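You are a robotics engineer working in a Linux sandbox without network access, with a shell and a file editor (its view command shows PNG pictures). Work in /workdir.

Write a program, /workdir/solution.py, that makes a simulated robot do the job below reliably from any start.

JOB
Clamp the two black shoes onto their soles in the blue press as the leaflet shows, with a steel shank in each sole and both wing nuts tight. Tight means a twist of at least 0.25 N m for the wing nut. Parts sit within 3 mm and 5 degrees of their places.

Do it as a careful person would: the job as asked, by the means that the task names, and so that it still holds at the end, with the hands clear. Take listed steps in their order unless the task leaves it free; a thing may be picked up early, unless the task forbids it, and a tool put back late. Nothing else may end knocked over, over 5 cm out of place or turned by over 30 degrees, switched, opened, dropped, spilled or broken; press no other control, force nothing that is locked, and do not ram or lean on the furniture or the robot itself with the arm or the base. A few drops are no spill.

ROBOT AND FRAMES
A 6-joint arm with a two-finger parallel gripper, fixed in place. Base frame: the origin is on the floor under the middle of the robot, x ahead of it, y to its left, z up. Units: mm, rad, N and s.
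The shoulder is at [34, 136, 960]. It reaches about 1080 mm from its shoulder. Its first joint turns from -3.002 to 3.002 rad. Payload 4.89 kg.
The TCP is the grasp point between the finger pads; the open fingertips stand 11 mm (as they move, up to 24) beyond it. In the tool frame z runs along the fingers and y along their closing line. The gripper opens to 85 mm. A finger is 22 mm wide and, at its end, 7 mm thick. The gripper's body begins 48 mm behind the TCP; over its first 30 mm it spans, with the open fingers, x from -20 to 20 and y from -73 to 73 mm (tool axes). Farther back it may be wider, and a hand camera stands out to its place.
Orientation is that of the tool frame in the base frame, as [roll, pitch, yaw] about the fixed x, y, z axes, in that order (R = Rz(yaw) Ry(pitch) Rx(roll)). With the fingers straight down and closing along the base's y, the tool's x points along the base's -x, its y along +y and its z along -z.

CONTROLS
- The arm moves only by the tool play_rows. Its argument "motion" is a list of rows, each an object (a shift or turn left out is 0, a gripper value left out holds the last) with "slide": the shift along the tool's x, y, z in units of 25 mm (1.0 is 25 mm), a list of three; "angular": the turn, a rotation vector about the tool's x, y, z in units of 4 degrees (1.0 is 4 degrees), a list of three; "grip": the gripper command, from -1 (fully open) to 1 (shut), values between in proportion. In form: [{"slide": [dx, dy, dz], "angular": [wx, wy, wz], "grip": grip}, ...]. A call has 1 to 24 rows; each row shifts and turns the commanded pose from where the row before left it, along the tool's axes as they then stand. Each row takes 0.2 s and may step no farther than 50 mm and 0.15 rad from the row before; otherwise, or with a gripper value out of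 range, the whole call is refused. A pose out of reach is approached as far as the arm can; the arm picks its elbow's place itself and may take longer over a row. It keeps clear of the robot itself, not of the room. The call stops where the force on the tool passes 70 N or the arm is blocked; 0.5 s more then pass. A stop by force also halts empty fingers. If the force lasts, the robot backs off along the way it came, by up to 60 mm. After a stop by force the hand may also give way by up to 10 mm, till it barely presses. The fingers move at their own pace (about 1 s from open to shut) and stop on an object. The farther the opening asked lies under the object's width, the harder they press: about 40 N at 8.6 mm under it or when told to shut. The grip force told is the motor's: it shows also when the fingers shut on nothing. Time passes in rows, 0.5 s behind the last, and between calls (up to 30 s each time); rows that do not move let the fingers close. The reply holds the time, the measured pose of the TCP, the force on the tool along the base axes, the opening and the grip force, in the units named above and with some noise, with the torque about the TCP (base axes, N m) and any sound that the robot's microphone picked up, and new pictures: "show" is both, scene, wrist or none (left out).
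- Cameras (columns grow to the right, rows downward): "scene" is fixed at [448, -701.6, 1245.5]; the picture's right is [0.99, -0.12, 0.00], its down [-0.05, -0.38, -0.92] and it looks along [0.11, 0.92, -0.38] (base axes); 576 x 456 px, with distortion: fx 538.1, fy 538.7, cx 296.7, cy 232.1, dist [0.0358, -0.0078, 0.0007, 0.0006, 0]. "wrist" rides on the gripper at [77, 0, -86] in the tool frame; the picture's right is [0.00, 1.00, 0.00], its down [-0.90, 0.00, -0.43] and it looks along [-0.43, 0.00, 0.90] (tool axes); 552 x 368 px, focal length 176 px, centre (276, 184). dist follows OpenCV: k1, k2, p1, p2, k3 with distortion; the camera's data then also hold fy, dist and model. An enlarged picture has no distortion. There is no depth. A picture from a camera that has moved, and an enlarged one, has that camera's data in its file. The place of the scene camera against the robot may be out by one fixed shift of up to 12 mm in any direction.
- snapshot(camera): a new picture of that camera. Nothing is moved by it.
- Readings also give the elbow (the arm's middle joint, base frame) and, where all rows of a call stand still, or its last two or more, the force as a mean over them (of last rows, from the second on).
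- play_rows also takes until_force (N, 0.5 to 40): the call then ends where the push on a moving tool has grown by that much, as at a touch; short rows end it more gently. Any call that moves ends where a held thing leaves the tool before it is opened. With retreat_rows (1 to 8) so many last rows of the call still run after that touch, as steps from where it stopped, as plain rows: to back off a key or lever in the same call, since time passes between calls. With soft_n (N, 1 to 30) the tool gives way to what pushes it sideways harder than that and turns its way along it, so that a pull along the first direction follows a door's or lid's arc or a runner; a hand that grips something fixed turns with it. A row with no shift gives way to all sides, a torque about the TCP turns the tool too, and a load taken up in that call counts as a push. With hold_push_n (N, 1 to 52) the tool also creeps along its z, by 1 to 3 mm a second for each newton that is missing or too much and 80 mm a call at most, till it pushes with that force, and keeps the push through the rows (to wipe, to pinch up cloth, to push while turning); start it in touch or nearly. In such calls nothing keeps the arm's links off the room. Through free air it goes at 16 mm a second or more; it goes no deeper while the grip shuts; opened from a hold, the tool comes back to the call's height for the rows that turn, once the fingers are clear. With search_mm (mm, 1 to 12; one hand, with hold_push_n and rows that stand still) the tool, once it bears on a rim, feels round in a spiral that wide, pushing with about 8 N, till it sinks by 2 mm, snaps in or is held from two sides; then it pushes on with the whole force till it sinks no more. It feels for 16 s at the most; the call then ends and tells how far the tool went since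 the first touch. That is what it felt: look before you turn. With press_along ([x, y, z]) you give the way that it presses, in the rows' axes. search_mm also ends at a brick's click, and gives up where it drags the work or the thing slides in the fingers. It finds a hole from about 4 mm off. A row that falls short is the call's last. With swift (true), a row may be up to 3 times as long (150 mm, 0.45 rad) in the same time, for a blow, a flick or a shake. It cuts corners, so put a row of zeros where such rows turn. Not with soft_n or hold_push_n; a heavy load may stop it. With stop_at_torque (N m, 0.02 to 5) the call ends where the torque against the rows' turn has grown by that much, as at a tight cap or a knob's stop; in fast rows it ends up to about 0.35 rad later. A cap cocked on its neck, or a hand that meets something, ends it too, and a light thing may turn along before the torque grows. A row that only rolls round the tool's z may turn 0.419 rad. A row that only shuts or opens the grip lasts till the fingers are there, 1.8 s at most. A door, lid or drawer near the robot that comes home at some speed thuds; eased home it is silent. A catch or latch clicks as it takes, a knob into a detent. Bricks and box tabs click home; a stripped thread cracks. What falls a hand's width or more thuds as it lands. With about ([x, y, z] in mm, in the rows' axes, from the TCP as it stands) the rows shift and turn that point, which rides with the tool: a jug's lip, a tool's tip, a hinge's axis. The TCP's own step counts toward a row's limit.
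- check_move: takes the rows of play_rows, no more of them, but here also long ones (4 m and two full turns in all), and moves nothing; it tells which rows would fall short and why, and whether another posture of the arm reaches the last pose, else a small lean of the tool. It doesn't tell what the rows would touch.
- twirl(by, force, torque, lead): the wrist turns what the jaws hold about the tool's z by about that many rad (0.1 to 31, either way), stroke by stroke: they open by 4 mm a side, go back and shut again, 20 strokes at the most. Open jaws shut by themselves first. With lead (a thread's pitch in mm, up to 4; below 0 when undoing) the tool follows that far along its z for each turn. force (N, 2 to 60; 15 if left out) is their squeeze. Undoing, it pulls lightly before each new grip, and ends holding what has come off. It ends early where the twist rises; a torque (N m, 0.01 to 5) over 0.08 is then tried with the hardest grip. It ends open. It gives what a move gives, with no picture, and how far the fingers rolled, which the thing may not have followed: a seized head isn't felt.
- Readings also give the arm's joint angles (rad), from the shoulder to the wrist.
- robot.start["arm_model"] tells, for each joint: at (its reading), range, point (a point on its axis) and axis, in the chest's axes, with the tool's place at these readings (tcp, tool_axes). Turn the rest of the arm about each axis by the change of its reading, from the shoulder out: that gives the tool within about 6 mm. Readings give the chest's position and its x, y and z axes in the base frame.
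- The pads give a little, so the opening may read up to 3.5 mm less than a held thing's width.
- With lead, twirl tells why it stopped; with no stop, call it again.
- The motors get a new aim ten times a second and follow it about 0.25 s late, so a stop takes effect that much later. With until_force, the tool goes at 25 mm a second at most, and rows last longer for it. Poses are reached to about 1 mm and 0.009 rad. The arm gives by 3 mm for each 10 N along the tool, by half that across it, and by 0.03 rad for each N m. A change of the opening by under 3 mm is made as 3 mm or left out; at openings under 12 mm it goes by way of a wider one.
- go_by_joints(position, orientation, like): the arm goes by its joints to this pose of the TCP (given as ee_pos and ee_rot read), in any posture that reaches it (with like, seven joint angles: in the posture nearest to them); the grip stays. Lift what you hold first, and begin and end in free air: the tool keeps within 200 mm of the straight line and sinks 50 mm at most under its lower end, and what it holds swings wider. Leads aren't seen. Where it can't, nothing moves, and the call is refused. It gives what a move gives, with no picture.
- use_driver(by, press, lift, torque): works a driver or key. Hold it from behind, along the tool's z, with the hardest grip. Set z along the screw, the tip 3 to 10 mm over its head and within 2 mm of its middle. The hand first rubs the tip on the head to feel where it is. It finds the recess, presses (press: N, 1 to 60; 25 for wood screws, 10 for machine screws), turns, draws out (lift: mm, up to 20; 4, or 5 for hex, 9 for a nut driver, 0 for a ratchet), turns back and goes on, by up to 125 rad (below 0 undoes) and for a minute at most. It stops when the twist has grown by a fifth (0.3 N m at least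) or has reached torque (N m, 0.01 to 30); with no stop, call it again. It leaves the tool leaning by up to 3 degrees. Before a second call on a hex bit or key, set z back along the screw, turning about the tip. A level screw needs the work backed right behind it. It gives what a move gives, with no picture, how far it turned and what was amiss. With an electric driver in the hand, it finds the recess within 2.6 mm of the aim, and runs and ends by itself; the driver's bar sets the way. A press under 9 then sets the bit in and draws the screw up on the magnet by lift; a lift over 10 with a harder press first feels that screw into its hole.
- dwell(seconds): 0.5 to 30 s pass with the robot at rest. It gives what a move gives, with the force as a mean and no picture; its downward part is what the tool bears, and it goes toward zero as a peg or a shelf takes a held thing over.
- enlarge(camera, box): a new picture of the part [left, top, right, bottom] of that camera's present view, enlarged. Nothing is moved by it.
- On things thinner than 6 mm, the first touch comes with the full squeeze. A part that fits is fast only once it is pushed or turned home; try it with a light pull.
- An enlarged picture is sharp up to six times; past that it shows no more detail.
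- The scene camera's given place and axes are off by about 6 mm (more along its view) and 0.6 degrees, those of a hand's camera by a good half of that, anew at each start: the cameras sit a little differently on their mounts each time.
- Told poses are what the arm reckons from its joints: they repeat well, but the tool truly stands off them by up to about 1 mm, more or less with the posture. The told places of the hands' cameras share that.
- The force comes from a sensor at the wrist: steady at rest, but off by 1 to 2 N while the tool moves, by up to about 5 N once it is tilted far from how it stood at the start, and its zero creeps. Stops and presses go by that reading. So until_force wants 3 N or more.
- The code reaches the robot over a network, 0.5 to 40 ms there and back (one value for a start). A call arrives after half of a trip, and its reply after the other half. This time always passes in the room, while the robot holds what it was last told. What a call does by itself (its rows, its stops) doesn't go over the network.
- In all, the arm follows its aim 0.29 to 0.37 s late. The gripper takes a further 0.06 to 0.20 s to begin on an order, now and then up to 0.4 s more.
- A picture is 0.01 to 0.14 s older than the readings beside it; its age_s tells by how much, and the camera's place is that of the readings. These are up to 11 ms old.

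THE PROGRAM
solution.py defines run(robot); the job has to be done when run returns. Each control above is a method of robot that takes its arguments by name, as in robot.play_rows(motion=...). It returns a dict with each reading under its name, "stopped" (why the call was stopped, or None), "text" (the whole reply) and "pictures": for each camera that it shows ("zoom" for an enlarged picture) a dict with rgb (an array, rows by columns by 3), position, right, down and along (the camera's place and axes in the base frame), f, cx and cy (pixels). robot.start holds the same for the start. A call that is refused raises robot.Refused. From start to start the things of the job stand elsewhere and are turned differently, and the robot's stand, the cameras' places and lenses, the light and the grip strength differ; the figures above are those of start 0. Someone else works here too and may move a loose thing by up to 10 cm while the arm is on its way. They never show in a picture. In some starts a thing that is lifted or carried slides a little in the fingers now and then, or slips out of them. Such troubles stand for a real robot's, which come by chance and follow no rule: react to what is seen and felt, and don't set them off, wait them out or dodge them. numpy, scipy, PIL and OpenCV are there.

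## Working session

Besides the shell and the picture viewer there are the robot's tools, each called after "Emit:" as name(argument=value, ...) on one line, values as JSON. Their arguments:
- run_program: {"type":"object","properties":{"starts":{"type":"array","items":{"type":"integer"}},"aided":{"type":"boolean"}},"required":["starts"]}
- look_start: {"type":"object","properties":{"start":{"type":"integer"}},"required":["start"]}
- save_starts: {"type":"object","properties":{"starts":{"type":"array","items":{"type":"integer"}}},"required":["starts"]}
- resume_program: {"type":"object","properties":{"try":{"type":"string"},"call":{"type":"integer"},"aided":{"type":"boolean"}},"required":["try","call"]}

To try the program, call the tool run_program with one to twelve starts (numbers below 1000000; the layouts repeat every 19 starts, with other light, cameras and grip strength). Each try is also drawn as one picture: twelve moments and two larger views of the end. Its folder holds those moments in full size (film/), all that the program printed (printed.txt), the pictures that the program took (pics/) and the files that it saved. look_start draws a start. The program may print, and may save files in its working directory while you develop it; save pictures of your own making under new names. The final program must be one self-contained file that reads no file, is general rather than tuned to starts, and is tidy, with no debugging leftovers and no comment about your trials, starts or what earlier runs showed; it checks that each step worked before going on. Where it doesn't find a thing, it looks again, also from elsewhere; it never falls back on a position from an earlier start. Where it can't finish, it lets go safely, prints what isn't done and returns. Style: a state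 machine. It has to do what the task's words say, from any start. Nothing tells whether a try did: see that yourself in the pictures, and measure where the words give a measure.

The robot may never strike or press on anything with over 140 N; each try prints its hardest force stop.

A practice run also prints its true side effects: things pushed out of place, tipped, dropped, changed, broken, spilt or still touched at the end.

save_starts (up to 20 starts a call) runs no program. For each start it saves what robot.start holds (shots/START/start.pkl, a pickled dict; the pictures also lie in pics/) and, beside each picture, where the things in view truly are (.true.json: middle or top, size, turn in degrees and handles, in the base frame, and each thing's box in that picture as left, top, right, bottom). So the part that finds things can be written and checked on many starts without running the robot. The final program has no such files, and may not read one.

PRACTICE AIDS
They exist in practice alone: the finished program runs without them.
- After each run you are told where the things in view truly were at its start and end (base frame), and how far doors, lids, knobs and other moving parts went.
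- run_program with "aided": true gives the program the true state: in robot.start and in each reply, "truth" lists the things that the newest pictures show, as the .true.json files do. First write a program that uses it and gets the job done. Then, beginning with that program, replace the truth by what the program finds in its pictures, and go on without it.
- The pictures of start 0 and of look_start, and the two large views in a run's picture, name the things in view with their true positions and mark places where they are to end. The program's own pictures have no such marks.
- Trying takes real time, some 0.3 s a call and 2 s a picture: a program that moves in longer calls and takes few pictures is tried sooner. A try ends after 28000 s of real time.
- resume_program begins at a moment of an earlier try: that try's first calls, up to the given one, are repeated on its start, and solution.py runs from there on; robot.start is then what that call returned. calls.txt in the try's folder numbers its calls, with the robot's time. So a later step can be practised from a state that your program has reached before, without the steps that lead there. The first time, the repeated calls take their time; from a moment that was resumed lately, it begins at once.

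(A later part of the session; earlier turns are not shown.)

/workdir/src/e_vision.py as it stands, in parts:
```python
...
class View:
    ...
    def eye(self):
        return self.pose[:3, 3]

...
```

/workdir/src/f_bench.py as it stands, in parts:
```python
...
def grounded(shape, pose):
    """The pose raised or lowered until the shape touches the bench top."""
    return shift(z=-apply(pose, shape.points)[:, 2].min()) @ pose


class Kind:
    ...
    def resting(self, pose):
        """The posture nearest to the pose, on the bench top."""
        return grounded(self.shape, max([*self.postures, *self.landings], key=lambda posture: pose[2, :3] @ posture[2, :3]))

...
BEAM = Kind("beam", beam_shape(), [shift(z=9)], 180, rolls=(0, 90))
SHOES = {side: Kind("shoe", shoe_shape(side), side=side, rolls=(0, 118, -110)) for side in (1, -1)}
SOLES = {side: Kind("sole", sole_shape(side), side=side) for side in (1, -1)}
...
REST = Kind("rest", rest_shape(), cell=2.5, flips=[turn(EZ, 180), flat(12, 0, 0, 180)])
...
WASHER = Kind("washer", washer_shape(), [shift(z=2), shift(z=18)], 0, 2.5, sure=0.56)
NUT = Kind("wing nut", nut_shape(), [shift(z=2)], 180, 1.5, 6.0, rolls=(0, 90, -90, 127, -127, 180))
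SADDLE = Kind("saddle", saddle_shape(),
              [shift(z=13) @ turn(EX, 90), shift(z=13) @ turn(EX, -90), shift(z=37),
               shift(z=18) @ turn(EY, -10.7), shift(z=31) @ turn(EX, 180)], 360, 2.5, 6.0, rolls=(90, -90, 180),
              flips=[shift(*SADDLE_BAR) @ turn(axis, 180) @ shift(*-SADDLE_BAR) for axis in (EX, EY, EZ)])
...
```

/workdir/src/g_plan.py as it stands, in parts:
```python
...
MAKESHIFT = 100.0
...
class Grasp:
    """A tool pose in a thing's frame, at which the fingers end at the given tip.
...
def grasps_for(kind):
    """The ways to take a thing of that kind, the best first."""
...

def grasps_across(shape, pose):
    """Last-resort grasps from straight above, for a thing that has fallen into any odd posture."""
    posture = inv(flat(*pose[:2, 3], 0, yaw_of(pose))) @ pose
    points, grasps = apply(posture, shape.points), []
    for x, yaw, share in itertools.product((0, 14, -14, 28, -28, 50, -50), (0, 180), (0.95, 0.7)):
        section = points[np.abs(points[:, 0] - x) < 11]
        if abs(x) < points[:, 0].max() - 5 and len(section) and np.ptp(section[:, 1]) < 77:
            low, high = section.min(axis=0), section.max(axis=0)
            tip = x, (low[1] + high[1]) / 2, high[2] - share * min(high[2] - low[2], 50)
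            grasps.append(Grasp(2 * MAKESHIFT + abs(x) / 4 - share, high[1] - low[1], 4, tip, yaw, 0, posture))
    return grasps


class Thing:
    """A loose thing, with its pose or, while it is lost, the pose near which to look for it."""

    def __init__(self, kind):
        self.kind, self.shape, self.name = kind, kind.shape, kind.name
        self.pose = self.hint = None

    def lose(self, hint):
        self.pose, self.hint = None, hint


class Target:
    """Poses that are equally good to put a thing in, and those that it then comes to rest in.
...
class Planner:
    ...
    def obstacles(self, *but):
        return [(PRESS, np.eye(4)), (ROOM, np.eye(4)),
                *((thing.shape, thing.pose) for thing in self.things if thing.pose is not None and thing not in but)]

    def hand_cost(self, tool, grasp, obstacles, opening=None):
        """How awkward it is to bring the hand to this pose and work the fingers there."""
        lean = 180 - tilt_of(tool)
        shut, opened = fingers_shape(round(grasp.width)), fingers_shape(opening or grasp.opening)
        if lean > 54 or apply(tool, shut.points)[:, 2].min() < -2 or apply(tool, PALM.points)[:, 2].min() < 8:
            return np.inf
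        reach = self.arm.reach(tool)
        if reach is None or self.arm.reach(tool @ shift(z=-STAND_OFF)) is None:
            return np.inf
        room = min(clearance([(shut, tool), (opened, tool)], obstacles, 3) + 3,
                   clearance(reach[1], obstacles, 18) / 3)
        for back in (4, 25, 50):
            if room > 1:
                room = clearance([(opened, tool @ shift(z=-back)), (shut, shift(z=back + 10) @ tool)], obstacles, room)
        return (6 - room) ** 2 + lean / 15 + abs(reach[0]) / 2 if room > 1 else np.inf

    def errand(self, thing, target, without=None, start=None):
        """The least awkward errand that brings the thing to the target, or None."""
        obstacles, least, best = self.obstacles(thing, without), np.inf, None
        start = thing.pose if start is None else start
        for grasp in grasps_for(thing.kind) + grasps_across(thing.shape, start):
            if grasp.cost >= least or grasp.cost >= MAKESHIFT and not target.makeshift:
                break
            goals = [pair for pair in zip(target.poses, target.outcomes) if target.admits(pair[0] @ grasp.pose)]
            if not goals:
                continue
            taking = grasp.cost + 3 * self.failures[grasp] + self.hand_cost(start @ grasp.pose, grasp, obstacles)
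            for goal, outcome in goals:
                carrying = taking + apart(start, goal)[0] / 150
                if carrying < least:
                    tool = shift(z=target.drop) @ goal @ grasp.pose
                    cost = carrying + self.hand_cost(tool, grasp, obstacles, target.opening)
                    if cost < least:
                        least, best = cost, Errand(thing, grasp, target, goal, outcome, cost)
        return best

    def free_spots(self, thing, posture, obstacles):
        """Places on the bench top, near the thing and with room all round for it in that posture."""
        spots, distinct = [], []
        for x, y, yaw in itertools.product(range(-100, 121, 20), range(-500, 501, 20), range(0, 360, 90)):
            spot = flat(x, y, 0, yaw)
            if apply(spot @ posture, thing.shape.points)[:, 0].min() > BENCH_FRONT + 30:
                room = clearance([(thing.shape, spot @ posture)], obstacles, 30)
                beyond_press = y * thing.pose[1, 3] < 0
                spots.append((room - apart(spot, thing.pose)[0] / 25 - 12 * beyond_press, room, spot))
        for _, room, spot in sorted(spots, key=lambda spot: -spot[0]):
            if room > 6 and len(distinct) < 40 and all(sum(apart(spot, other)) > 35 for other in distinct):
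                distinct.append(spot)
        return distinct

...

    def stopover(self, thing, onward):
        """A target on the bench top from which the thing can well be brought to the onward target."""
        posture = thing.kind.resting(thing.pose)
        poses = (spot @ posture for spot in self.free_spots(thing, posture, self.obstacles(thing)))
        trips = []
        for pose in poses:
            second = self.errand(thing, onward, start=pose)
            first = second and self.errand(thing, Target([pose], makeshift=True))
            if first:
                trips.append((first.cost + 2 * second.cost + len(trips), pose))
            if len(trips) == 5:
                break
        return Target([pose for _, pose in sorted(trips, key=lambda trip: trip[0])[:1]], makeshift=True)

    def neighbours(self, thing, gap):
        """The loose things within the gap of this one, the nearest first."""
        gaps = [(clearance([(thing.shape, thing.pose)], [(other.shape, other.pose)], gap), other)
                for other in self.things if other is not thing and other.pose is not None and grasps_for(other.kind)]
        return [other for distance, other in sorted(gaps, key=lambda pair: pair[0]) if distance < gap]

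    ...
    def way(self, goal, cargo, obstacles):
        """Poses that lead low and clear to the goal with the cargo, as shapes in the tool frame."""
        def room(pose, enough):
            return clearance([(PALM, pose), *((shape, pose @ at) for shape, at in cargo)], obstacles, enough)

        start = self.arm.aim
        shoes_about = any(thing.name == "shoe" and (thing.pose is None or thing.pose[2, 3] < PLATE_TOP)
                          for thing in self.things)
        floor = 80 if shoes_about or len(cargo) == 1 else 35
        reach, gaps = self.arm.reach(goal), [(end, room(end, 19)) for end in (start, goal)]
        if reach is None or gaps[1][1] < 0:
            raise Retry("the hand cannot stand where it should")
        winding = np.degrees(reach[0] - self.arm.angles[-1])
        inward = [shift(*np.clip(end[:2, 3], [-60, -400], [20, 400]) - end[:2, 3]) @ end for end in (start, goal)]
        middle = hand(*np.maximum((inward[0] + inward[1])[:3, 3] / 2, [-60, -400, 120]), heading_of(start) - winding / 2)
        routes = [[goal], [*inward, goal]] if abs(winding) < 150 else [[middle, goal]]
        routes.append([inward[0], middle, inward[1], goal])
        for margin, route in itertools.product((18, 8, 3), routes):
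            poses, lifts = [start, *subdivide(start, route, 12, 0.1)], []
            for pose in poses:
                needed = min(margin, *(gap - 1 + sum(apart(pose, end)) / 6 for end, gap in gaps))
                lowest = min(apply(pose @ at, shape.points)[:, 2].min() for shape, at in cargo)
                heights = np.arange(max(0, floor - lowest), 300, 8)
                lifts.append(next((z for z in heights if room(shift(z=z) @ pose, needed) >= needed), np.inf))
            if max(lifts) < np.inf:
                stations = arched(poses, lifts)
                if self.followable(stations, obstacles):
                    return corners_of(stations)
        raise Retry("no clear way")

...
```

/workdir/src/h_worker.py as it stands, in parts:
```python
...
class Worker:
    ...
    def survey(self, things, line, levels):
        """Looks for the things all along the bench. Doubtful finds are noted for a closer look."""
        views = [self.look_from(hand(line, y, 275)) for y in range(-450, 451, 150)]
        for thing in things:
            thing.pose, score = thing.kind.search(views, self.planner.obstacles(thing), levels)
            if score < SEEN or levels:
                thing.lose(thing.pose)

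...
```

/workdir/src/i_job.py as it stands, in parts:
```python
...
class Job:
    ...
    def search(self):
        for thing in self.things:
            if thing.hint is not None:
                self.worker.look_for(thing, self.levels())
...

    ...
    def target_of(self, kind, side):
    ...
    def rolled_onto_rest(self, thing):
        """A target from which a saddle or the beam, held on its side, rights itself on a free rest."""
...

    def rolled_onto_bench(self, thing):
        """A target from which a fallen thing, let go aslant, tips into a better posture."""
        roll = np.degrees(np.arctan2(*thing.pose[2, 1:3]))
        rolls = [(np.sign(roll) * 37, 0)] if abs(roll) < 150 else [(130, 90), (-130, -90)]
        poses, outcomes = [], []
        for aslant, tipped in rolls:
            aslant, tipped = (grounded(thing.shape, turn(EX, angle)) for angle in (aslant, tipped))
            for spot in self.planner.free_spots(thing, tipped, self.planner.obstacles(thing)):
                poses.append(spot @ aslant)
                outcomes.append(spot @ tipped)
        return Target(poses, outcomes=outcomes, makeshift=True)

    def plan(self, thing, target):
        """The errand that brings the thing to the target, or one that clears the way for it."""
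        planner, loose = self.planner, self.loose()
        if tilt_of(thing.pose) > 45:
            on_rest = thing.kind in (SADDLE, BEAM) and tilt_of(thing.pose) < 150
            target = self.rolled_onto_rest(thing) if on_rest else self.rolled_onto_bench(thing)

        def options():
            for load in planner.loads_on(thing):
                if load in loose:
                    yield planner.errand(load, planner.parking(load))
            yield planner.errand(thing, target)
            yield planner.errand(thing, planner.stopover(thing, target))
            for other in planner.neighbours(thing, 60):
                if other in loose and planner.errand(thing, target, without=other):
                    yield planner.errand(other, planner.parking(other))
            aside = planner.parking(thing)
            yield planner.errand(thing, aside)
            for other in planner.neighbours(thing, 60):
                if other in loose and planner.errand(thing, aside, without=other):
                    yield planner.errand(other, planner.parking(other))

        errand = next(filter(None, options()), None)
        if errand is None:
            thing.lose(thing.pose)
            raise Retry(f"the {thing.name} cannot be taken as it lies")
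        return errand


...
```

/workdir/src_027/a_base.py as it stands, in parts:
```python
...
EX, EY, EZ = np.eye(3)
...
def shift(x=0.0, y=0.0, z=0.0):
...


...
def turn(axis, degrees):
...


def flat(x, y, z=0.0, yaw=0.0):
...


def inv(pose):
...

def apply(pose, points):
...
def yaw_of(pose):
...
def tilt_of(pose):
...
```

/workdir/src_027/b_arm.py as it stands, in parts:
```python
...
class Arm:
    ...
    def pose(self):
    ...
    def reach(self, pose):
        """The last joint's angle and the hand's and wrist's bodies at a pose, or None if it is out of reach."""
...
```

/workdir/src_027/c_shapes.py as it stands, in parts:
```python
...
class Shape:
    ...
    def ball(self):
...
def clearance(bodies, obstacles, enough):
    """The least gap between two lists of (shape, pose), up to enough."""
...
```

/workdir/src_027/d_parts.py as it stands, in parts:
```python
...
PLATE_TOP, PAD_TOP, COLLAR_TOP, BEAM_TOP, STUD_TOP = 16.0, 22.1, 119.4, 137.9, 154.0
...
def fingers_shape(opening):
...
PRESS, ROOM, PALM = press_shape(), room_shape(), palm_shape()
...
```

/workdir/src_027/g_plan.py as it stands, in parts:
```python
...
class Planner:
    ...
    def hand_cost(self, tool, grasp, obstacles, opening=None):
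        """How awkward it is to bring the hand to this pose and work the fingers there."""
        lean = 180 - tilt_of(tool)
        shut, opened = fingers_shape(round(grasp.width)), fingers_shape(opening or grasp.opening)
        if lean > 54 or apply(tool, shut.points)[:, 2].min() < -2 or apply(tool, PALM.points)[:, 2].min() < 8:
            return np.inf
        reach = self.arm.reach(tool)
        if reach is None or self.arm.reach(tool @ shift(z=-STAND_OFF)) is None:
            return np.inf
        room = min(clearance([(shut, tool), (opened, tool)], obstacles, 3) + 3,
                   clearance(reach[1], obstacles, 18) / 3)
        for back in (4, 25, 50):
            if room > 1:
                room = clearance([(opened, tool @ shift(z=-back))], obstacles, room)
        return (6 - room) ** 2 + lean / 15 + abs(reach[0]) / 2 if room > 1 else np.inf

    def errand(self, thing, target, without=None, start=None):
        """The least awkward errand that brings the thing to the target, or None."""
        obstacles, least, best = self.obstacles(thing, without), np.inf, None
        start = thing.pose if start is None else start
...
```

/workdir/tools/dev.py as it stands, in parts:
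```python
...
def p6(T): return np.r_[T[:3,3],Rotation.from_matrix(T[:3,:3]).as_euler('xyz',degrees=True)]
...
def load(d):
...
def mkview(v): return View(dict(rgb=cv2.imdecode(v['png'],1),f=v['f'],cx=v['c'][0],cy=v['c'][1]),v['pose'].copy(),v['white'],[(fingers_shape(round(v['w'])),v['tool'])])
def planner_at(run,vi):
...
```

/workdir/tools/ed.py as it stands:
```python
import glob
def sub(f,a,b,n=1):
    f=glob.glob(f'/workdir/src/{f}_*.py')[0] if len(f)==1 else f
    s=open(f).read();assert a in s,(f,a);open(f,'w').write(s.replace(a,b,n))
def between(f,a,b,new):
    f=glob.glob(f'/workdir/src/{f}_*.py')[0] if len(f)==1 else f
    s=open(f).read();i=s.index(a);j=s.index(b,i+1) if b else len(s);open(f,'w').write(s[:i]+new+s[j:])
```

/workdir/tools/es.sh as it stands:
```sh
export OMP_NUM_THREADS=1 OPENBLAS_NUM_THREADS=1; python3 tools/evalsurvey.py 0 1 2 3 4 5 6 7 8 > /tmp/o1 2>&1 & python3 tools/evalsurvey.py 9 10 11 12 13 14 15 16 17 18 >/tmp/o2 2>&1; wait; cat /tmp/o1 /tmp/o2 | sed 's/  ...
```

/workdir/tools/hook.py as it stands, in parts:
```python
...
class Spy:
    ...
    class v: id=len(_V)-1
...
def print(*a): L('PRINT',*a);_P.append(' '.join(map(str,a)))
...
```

```bash
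cd /workdir && cat > /tmp/t.py <<'E'
exec(open('/workdir/tools/dev.py').read())
j=planner_at('029_start201',33);P=j.planner
nut=[t for t in j.things if t.kind is NUT and t.pose[1,3]>0][0];print(p6(nut.pose))
tg=j.target_of(NUT,1)
po=NUT.resting(nut.pose)
for s in P.free_spots(nut,po,P.obstacles(nut))[:14]:
    b=P.errand(nut,tg,start=s@po);a=P.errand(nut,Target([s@po],makeshift=True))
    print(p6(s).round()[[0,1,5]],a and round(a.cost),b and round(b.cost))
print(P.stopover(nut,tg).poses)
# shoe goal
ob=[(PRESS,np.eye(4))]
for g in grasps_for(SHOES[1])[:10]:
    T=shift(0,50,28.1)@g.pose;shut=fingers_shape(53)
    print(p6(T@turn(EY,180)).round(),[round(clearance([(shut,shift(z=z)@T)],ob,9),1) for z in (0,14,25,37,50,60)],[round(clearance([(fingers_shape(g.opening),T@shift(z=-z))],ob,9),1) for z in (0,4,25,50)])
for g in grasps_for(SOLES[1])[:20]:
    T=shift(0,50,22.1)@g.pose;shut=fingers_shape(60)
    print(p6(T@turn(EY,180)).round(),[round(clearance([(shut,shift(z=z)@T)],ob,9),1) for z in (0,14,25,41,50,60)],[round(clearance([(fingers_shape(g.opening),T@shift(z=-z))],ob,9),1) for z in (0,4,25,50)])
E
python3 /tmp/t.py | sed 's/np.float64//g' | tr -s ' ' | tr -d '()'; bash tools/es.sh | grep -E "<<|NONE" | cut -c1-250
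```

```text
[ 0.07 315.7 -0.22 0. 0. 0.94]
[ 40. 440. 0.] None None
[ 40. 440. 180.] None None
[ 20. 460. 90.] None None
[ 20. 460. -90.] None None
[ 60. 460. 90.] None None
[ 60. 460. -90.] None None
[ 20. 480. 0.] None None
[ 20. 480. 180.] None None
[ 20. 500. 90.] None None
[ 20. 500. -90.] None None
[-20. 500. 0.] None None
[-20. 500. 180.] None None
[-100. 480. 0.] None 4
[-100. 480. 180.] None 4
[]
[-15. 53. 62. 0. -0. 1.] [-15.2, -10.8, -10.8, -8.8, -4.2, -0.6] [-17.2, -16.2, -12.8, -8.4]
[-10. 53. 64. 0. 14. 0.] [-7.1, -6.5, -4.4, -4.4, -2.1, 0.5] [-8.4, -7.5, -1.4, 3.9]
[-5. 53. 64. -0. 28. 0.] [3.9, 0.7, 1.9, 5.0, 4.4, 6.5] [3.4, 4.0, 8.8, 9]
[-22. 53. 62. 0. -0. 2.] [-15.4, -11.0, -11.0, -8.9, -4.3, -0.8] [-17.2, -16.3, -13.0, -8.6]
[-17. 53. 64. -0. 14. 2.] [-12.0, -8.9, -8.2, -7.5, -3.1, 0.0] [-12.8, -12.8, -6.6, -3.4]
[-12. 53. 64. -0. 28. 2.] [-2.2, -4.0, -1.6, 0.0, -0.0, 2.5] [-3.0, -3.0, 2.6, 9]
[-20. 53. 64. 0. -14. 0.] [-11.8, -8.8, -7.9, -7.2, -3.0, 0.2] [-13.0, -12.9, -6.3, -3.1]
[-27. 52. 64. 0. -14. 2.] [-6.9, -6.4, -4.2, -4.2, -2.1, 0.5] [-8.1, -7.6, -1.4, 4.0]
[-25. 53. 64. 0. -28. 0.] [-2.2, -3.8, -1.8, 0.3, 0.2, 2.7] [-2.9, -2.8, 2.7, 9]
[-32. 52. 64. 0. -28. 2.] [4.0, 0.6, 1.9, 5.0, 4.5, 6.5] [3.7, 4.0, 8.9, 9]
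[-15. 54. 43. 0. -0. 1.] [-17.7, -17.7, -15.2, -12.9, -12.8, -9.8] [-19.2, -19.2, -17.5, -14.4]
[-19. 54. 45. 0. -12. 0.] [-13.9, -14.6, -13.5, -10.7, -10.7, -8.9] [-14.6, -14.6, -12.9, -5.9]
[-22. 53. 43. 0. -0. 2.] [-17.6, -17.6, -15.4, -12.8, -12.7, -9.7] [-18.9, -18.9, -17.5, -14.3]
[-9. 54. 46. -0. 18. 0.] [-3.7, -4.5, -5.5, -3.8, -3.7, -3.7] [-3.1, -2.2, -0.1, 7.0]
[-23. 54. 46. 0. -24. 1.] [-4.0, -5.1, -7.7, -4.6, -4.0, -4.0] [-5.2, -3.9, -0.1, 7.3]
[-26. 53. 45. 0. -12. 2.] [-7.8, -9.2, -9.2, -5.8, -5.5, -5.8] [-8.2, -8.2, -7.6, 0.9]
[-16. 54. 46. 0. 18. 2.] [-8.2, -10.2, -10.7, -6.9, -6.6, -6.6] [-8.6, -8.3, -7.5, 1.8]
[-30. 53. 46. 0. -24. 2.] [0.8, 1.5, -1.8, -1.2, 1.4, 1.0] [1.6, 2.4, 6.2, 9]
[-34. 53. 43. 0. -0. 3.] [-11.5, -11.5, -10.0, -7.4, -6.9, -6.6] [-11.9, -11.9, -11.4, -6.9]
[-38. 53. 45. 0. -12. 3.] [1.9, 1.7, -0.5, -1.6, 3.4, 2.9] [3.0, 3.9, 4.5, 8.3]
[-28. 53. 46. 0. 18. 3.] [-15.8, -16.9, -14.9, -12.5, -12.2, -9.4] [-17.3, -17.3, -15.3, -7.0]
[-42. 52. 46. 0. -24. 3.] [2.2, 9, 8.3, 6.4, 9, 9] [5.2, 6.6, 9, 9]
[-48. 51. 43. 0. -0. 4.] [2.1, 2.5, 2.5, 2.5, 2.8, 8.2] [2.5, 2.5, 2.5, 3.0]
[-52. 51. 45. 0. -12. 4.] [2.2, 9, 9, 9, 9, 9] [5.4, 7.6, 9, 9]
[-42. 52. 46. 0. 18. 4.] [-17.2, -17.0, -13.6, -12.8, -12.4, -10.0] [-18.2, -18.7, -17.8, -13.7]
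[-56. 51. 46. 0. -24. 4.] [1.9, 9, 9, 9, 9, 9] [5.2, 7.2, 9, 9]
[-64. 50. 43. 0. -0. 2.] [2.1, 9, 9, 9, 9, 9] [5.4, 9, 9, 9]
[-68. 50. 45. 0. -12. 2.] [2.1, 9, 9, 9, 9, 9] [5.4, 7.7, 9, 9]
[-58. 50. 46. 0. 18. 2.] [-11.3, -9.2, -7.8, -6.3, -3.8, -0.7] [-12.1, -12.1, -11.5, -12.1]
[-72. 50. 46. 0. -24. 2.] [1.7, 9, 9, 9, 9, 9] [5.2, 7.0, 9, 9]
1 36s bea 67 sho 72 sho 79 sol 72 sol 83 boa 73 boa 65 sha 96 sha 83 was 95 was 85 win 78 win 72 <<[-63 251 12] [ 0. -1. -5.] 0 -0>> sad 80 sad 65 res 84 res 71
9 30s bea 76 sho 71 sho 69 sol 76 sol 75 boa 72 boa 67 sha 91 sha 88 was 92 was 90 win 70 win 66 sad 76 sad 48 <<[ 6 -497 24] [2. 7. 6.] -1 1>> res 81 res 70
13 29s bea 77 sho 78 sho 82 sol 74 sol 77 boa 70 boa 70 sha 94 sha 92 was 94 was 93 win 76 win 68 sad 77 sad 75 res 79 rest NONE
```

```bash
cd /workdir && cat > /tmp/e.py <<'E'
import sys;sys.path.insert(0,'/workdir/tools')
from ed import *
sub('g','''                room = clearance([(opened, tool @ shift(z=-back)), (shut, shift(z=back + 10) @ tool)], obstacles, room)
        return (6 - room) ** 2 + lean / 15 + abs(reach[0]) / 2 if room > 1 else np.inf
''','''                room = clearance([(opened, tool @ shift(z=-back))], obstacles, room)
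        if room <= 1:
            return np.inf
        grazing = 1 - clearance([(shut, shift(z=z) @ tool) for z in (14, 27, 40)], obstacles, 1)
        return (6 - room) ** 2 + 6 * grazing ** 2 + lean / 15 + abs(reach[0]) / 2 if grazing < 3 else np.inf
''')
sub('g','gaps[1][1] < 0:','gaps[1][1] < -3:')
between('g','def grasps_across','class Thing:','''def grasps_across(shape, pose):
    """Last-resort grasps from above, for a thing that has fallen into any odd posture."""
    long = shape.ball[1] > 30
    for x, yaw in itertools.product((0, 14, -14, 28, -28, 50, -50) if long else (0,), range(0, 360, 180 if long else 30)):
        posture = inv(flat(*apply(pose, shape.ball[0])[:2], 0, yaw_of(pose) + yaw)) @ pose
        points = apply(posture, shape.points)
        section = points[np.abs(points[:, 0] - x) < 11]
        if abs(x) < points[:, 0].max() - 5 and len(section) and np.ptp(section[:, 1]) < 77:
            low, high = section.min(axis=0), section.max(axis=0)
            for share, pitch in itertools.product((0.95, 0.7), (0, 22, -22)):
                tip = x, (low[1] + high[1]) / 2, high[2] - share * min(high[2] - low[2], 50)
                yield Grasp(2 * MAKESHIFT + abs(x) / 4 - 9 * share, high[1] - low[1], 4, tip, 0, pitch, posture)


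''')
sub('g','grasps_for(thing.kind) + grasps_across(thing.shape, start)','itertools.chain(grasps_for(thing.kind), grasps_across(thing.shape, start))')
sub('g','''room = clearance([(thing.shape, spot @ posture)], obstacles, 30)
''','''room = clearance([(thing.shape, spot @ posture)], obstacles, 30)
                if room > 6:
                    room = clearance([(thing.shape, shift(z=40) @ spot @ posture)], obstacles, room)
''')
between('g','    def stopover(','    def neighbours','''    def stopover(self, thing, onward, aslant, posture):
        """An errand to a place on the bench top from which the thing can well be brought to the onward
        target, or None. The thing is let go aslant and comes to rest in the posture."""
        trips = []
        for spot in self.free_spots(thing, posture, self.obstacles(thing)):
            second = self.errand(thing, onward or Target([spot @ posture], makeshift=True), start=spot @ posture)
            first = second and self.errand(thing, Target([spot @ aslant], outcomes=[spot @ posture], makeshift=True))
            if first:
                trips.append((first.cost + 2 * second.cost + len(trips), first))
            if len(trips) == 5:
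                break
        return min(trips, key=lambda trip: trip[0], default=(0, None))[1]

''')
sub('g','''        shoes_about = any(thing.name == "shoe" and (thing.pose is None or thing.pose[2, 3] < PLATE_TOP)
                          for thing in self.things)
        floor = 80 if shoes_about or len(cargo) == 1 else 35
''','''        tall_things_about = any(thing.pose is None or thing.name == "shoe" and thing.pose[2, 3] < PLATE_TOP
                                for thing in self.things if thing.name in ("shoe", "saddle", "rest"))
        floor = 80 if tall_things_about or len(cargo) == 1 else 35
''')
between('i','    def rolled_onto_bench','        def options','''    def plan(self, thing, target):
        """The errand that brings the thing to the target, or one that rights it or clears the way for it."""
        planner, loose = self.planner, self.loose()
        tilt, side = tilt_of(thing.pose), np.sign(thing.pose[2, 1])
        postures = [[thing.kind.resting(thing.pose)] * 2]
        if tilt > 150:
            postures = [[grounded(thing.shape, turn(EX, sign * roll)) for roll in (130, 90)] for sign in (1, -1)]
        if tilt > 45 and thing.kind in (SADDLE, BEAM):
            target = self.rolled_onto_rest(thing)
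        elif 45 < tilt <= 150:
            postures = [[grounded(thing.shape, turn(EX, side * roll)) for roll in (37, 0)]]

''')
sub('i','''            yield planner.errand(thing, planner.stopover(thing, target))
''','''            for aslant, posture in postures:
                yield planner.stopover(thing, target, aslant, posture)
''')
sub('g','onward or Target([spot @ posture], makeshift=True)','onward')
sub('h','''            thing.pose, score = thing.kind.search(views, self.planner.obstacles(thing), levels)
''','''            others = self.planner.obstacles(thing)
            under_saddles = [flat(*at[:2, 3], 0, yaw_of(at)) for shape, at in others if shape is SADDLE.shape]
            thing.pose, score = thing.kind.search(views, others, levels, under_saddles if thing.kind is REST else ())
''')
sub('f',', rolls=(0, 90, -90, 127, -127, 180))',', rolls=(0, 90, -90, 127, -127))')
E
python3 /tmp/e.py; cat > /tmp/t.py <<'E'
exec(open('/workdir/tools/dev.py').read())
V,F=load('029_start201');vs=[mkview(v) for v in V[:7]]
j=planner_at('029_start201',11);P=j.planner
oth=P.obstacles();us=[flat(*at[:2, 3], 0, yaw_of(at)) for shape, at in oth if shape is SADDLE.shape]
p,s=REST.search(vs,oth,(),us);print(p6(p),s)
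V,F=load('029_start200');vi=[i for i,v in enumerate(V) if v['call']==228][0]
j=planner_at('029_start200',vi);nut=[t for t in j.things if t.kind is NUT and t.pose is None][0]
nut.pose=[f for f in F if f[0]=='wing nut' and f[3][-1]==vi][-1][2];print(p6(nut.pose))
t0=time.time();e=j.plan(nut,j.target_of(NUT,-1));print(time.time()-t0,e.thing.name,p6(nut.pose@e.grasp.pose@turn(EY,180)),e.grasp.width,p6(e.goal),e.cost)
E
python3 /tmp/t.py
```

```text
[ 29.37 476.06   2.44  -0.8    0.14  19.51] 0.7398466135653573
[  13.77 -152.69    9.72  -77.27  -28.06   56.74]
21.01528024673462 wing nut [   1.72 -156.57   26.45    0.    -22.     86.74] 32.91122937038929 [  40.   -200.     10.47  -90.      0.      0.  ] 219.97307561527788
```

```bash
cd /workdir && OMP_NUM_THREADS=1 python3 tools/pl.py | cut -c1-260 && bash tools/mk.sh
```

```text
0 29s wingPARK x-1 0,14,-58>-180 0,14,-23 | saddPARK x76 0,-15,78>380 0,-14,-90 | saddROLL x14 0,0,180>441 45,0,0 | saddPARK x76 0,-6,98>-380 0,0,-90 | saddROLL x14 0,0,0>-457 45,0,-176
1 18s wingPARK x-14 11,-7,43>300 0,-14,0 | shoe x-23 0,-28,2>-50 0,-28,-2 | saddPARK x76 0,-8,82>380 0,-7,-90 | saddROLL x14 0,0,180>441 45,-1,0 | saddROLL x29 -7,28,168>-460 -49,21,-11
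2 8s wingPARK x-3 0,14,-83>220 0,26,67 | saddROLL x0 1,15,5>440 46,10,11 | saddROLL x-1 -1,-30,-7>-441 -49,-21,22
3 19s wingPARK x12 1,0,-35>220 0,0,0 | sole x-48 -1,-13,4>50 0,-12,4 | sole x-48 1,-12,-4>-50 0,-12,-4 | saddPARK x76 0,-22,75>360 0,-21,90 | saddROLL x14 0,0,0>441 45,0,0 | saddROLL x14 -1,0,105>-441 45,0,-180
4 17s sole x-48 -1,-12,4>50 0,-12,4 | sole x-48 1,-12,-4>-50 0,-12,-4 | saddPARK x76 0,-22,86>380 0,-21,90 | saddROLL x14 0,0,0>441 -45,0,180 | saddROLL x14 0,0,8>-441 -45,0,0
5 26s shoe x-23 1,-28,2>50 0,-28,2 | shoe x-23 0,-28,-1>-50 0,-28,-2 | saddPARK x76 3,-20,49>380 0,-21,90 | saddROLL x12 0,15,180>441 46,10,11 | saddROLL x12 0,-15,-11>-441 -46,-11,11 | wingPARK x0 0,-26,73>360 0,-26,0
6 24s sole x-48 -1,-12,4>50 0,-12,4 | sole x-48 1,-12,-4>-50 0,-12,-4 | saddPARK x76 0,1,88>360 0,-7,90 | saddROLL x12 0,15,0>452 46,10,5 | saddROLL x14 -1,0,32>-441 -45,0,0 | wingPARK x12 0,0,83>240 0,0,90
7 21s shoe x-23 1,-28,2>50 0,-28,2 | shoe x-23 0,-28,-2>-50 0,-28,-2 | saddPARK x76 -1,0,83>340 0,-7,90 | saddROLL x14 0,0,0>434 45,0,8 | saddROLL x12 -1,-15,0>-441 -46,-11,11 | wingPARK x-3 0,-26,84>380 0,-26,22
8 19s wingPARK x1 1,-14,-65>500 0,-14,67 | shoe x-23 0,-28,-3>-50 0,-28,-2 | none | none | wingPARK x-3 0,-26,96>-220 0,-26,158 | wingPARK x1 0,-14,67>360 0,-14,-112
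9 18s sole x-48 -1,-12,6>50 0,-12,4 | wingPARK x0 0,0,-88>-180 0,0,22 | saddROLL x12 -2,12,164>488 46,11,2 | none | wingPARK x14 0,14,90>-220 0,14,0
10 28s wingPARK x-0 -4,-12,94>460 0,0,-22 | shoe x-23 1,-28,5>50 0,-28,2 | shoePARK x-14 0,14,-1>-320 0,14,0 | saddPARK x76 0,-15,82>360 0,-14,90 | saddROLL x12 0,15,0>441 46,10,11 | saddROLL x14 -6,0,-76>-441 -45,0,0
11 10s saddROLL x0 1,15,-85>-441 46,11,-169 | wingPARK x-12 0,0,-50>-220 0,0,180
12 15s wingPARK x-1 0,-14,126>500 0,-14,68 | wingPARK x0 0,0,4>-180 0,0,22 | shoe x-23 0,-28,-4>-50 0,-28,-2 | wingPARK x-1 0,-14,68>380 0,-14,-22
13 19s wingPARK x-12 0,0,-27>320 0,0,0 | shoe x-23 1,-28,-2>50 0,-28,2 | shoe x-23 0,-28,-3>-50 0,-28,-2 | saddPARK x76 0,-1,91>400 0,-7,-90 | saddROLL x14 0,0,180>441 45,0,0
14 7s wingPARK x-0 0,0,55>460 0,0,68 | shoe x-23 1,-28,0>50 0,-28,2 | saddROLL x-15 -2,1,-170>-440 -45,0,0
15 7s wingPARK x0 0,0,-75>-180 0,0,22 | shoe x-23 1,-28,1>50 0,-28,2 | shoe x-23 0,-28,-2>-50 0,-28,-2
16 14s solePARK x-15 1,0,0>260 0,0,-1 | saddROLL x14 -1,-1,-14>-440 -45,0,0 | wingPARK x12 0,0,78>480 0,0,0
17 13s wingPARK x0 0,0,10>-180 0,0,22 | shoe x-23 1,-28,2>50 0,-28,2 | wingPARK x-3 0,-26,53>440 0,-26,22
18 9s saddROLL x11 1,30,-40>441 49,20,22 | saddROLL x16 -7,13,179>-457 -46,10,-9 | wingPARK x-3 0,-26,122>360 0,-26,67
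UNDEFINED _rng _travel
UNDEFINED _rng callsmoke ok
```

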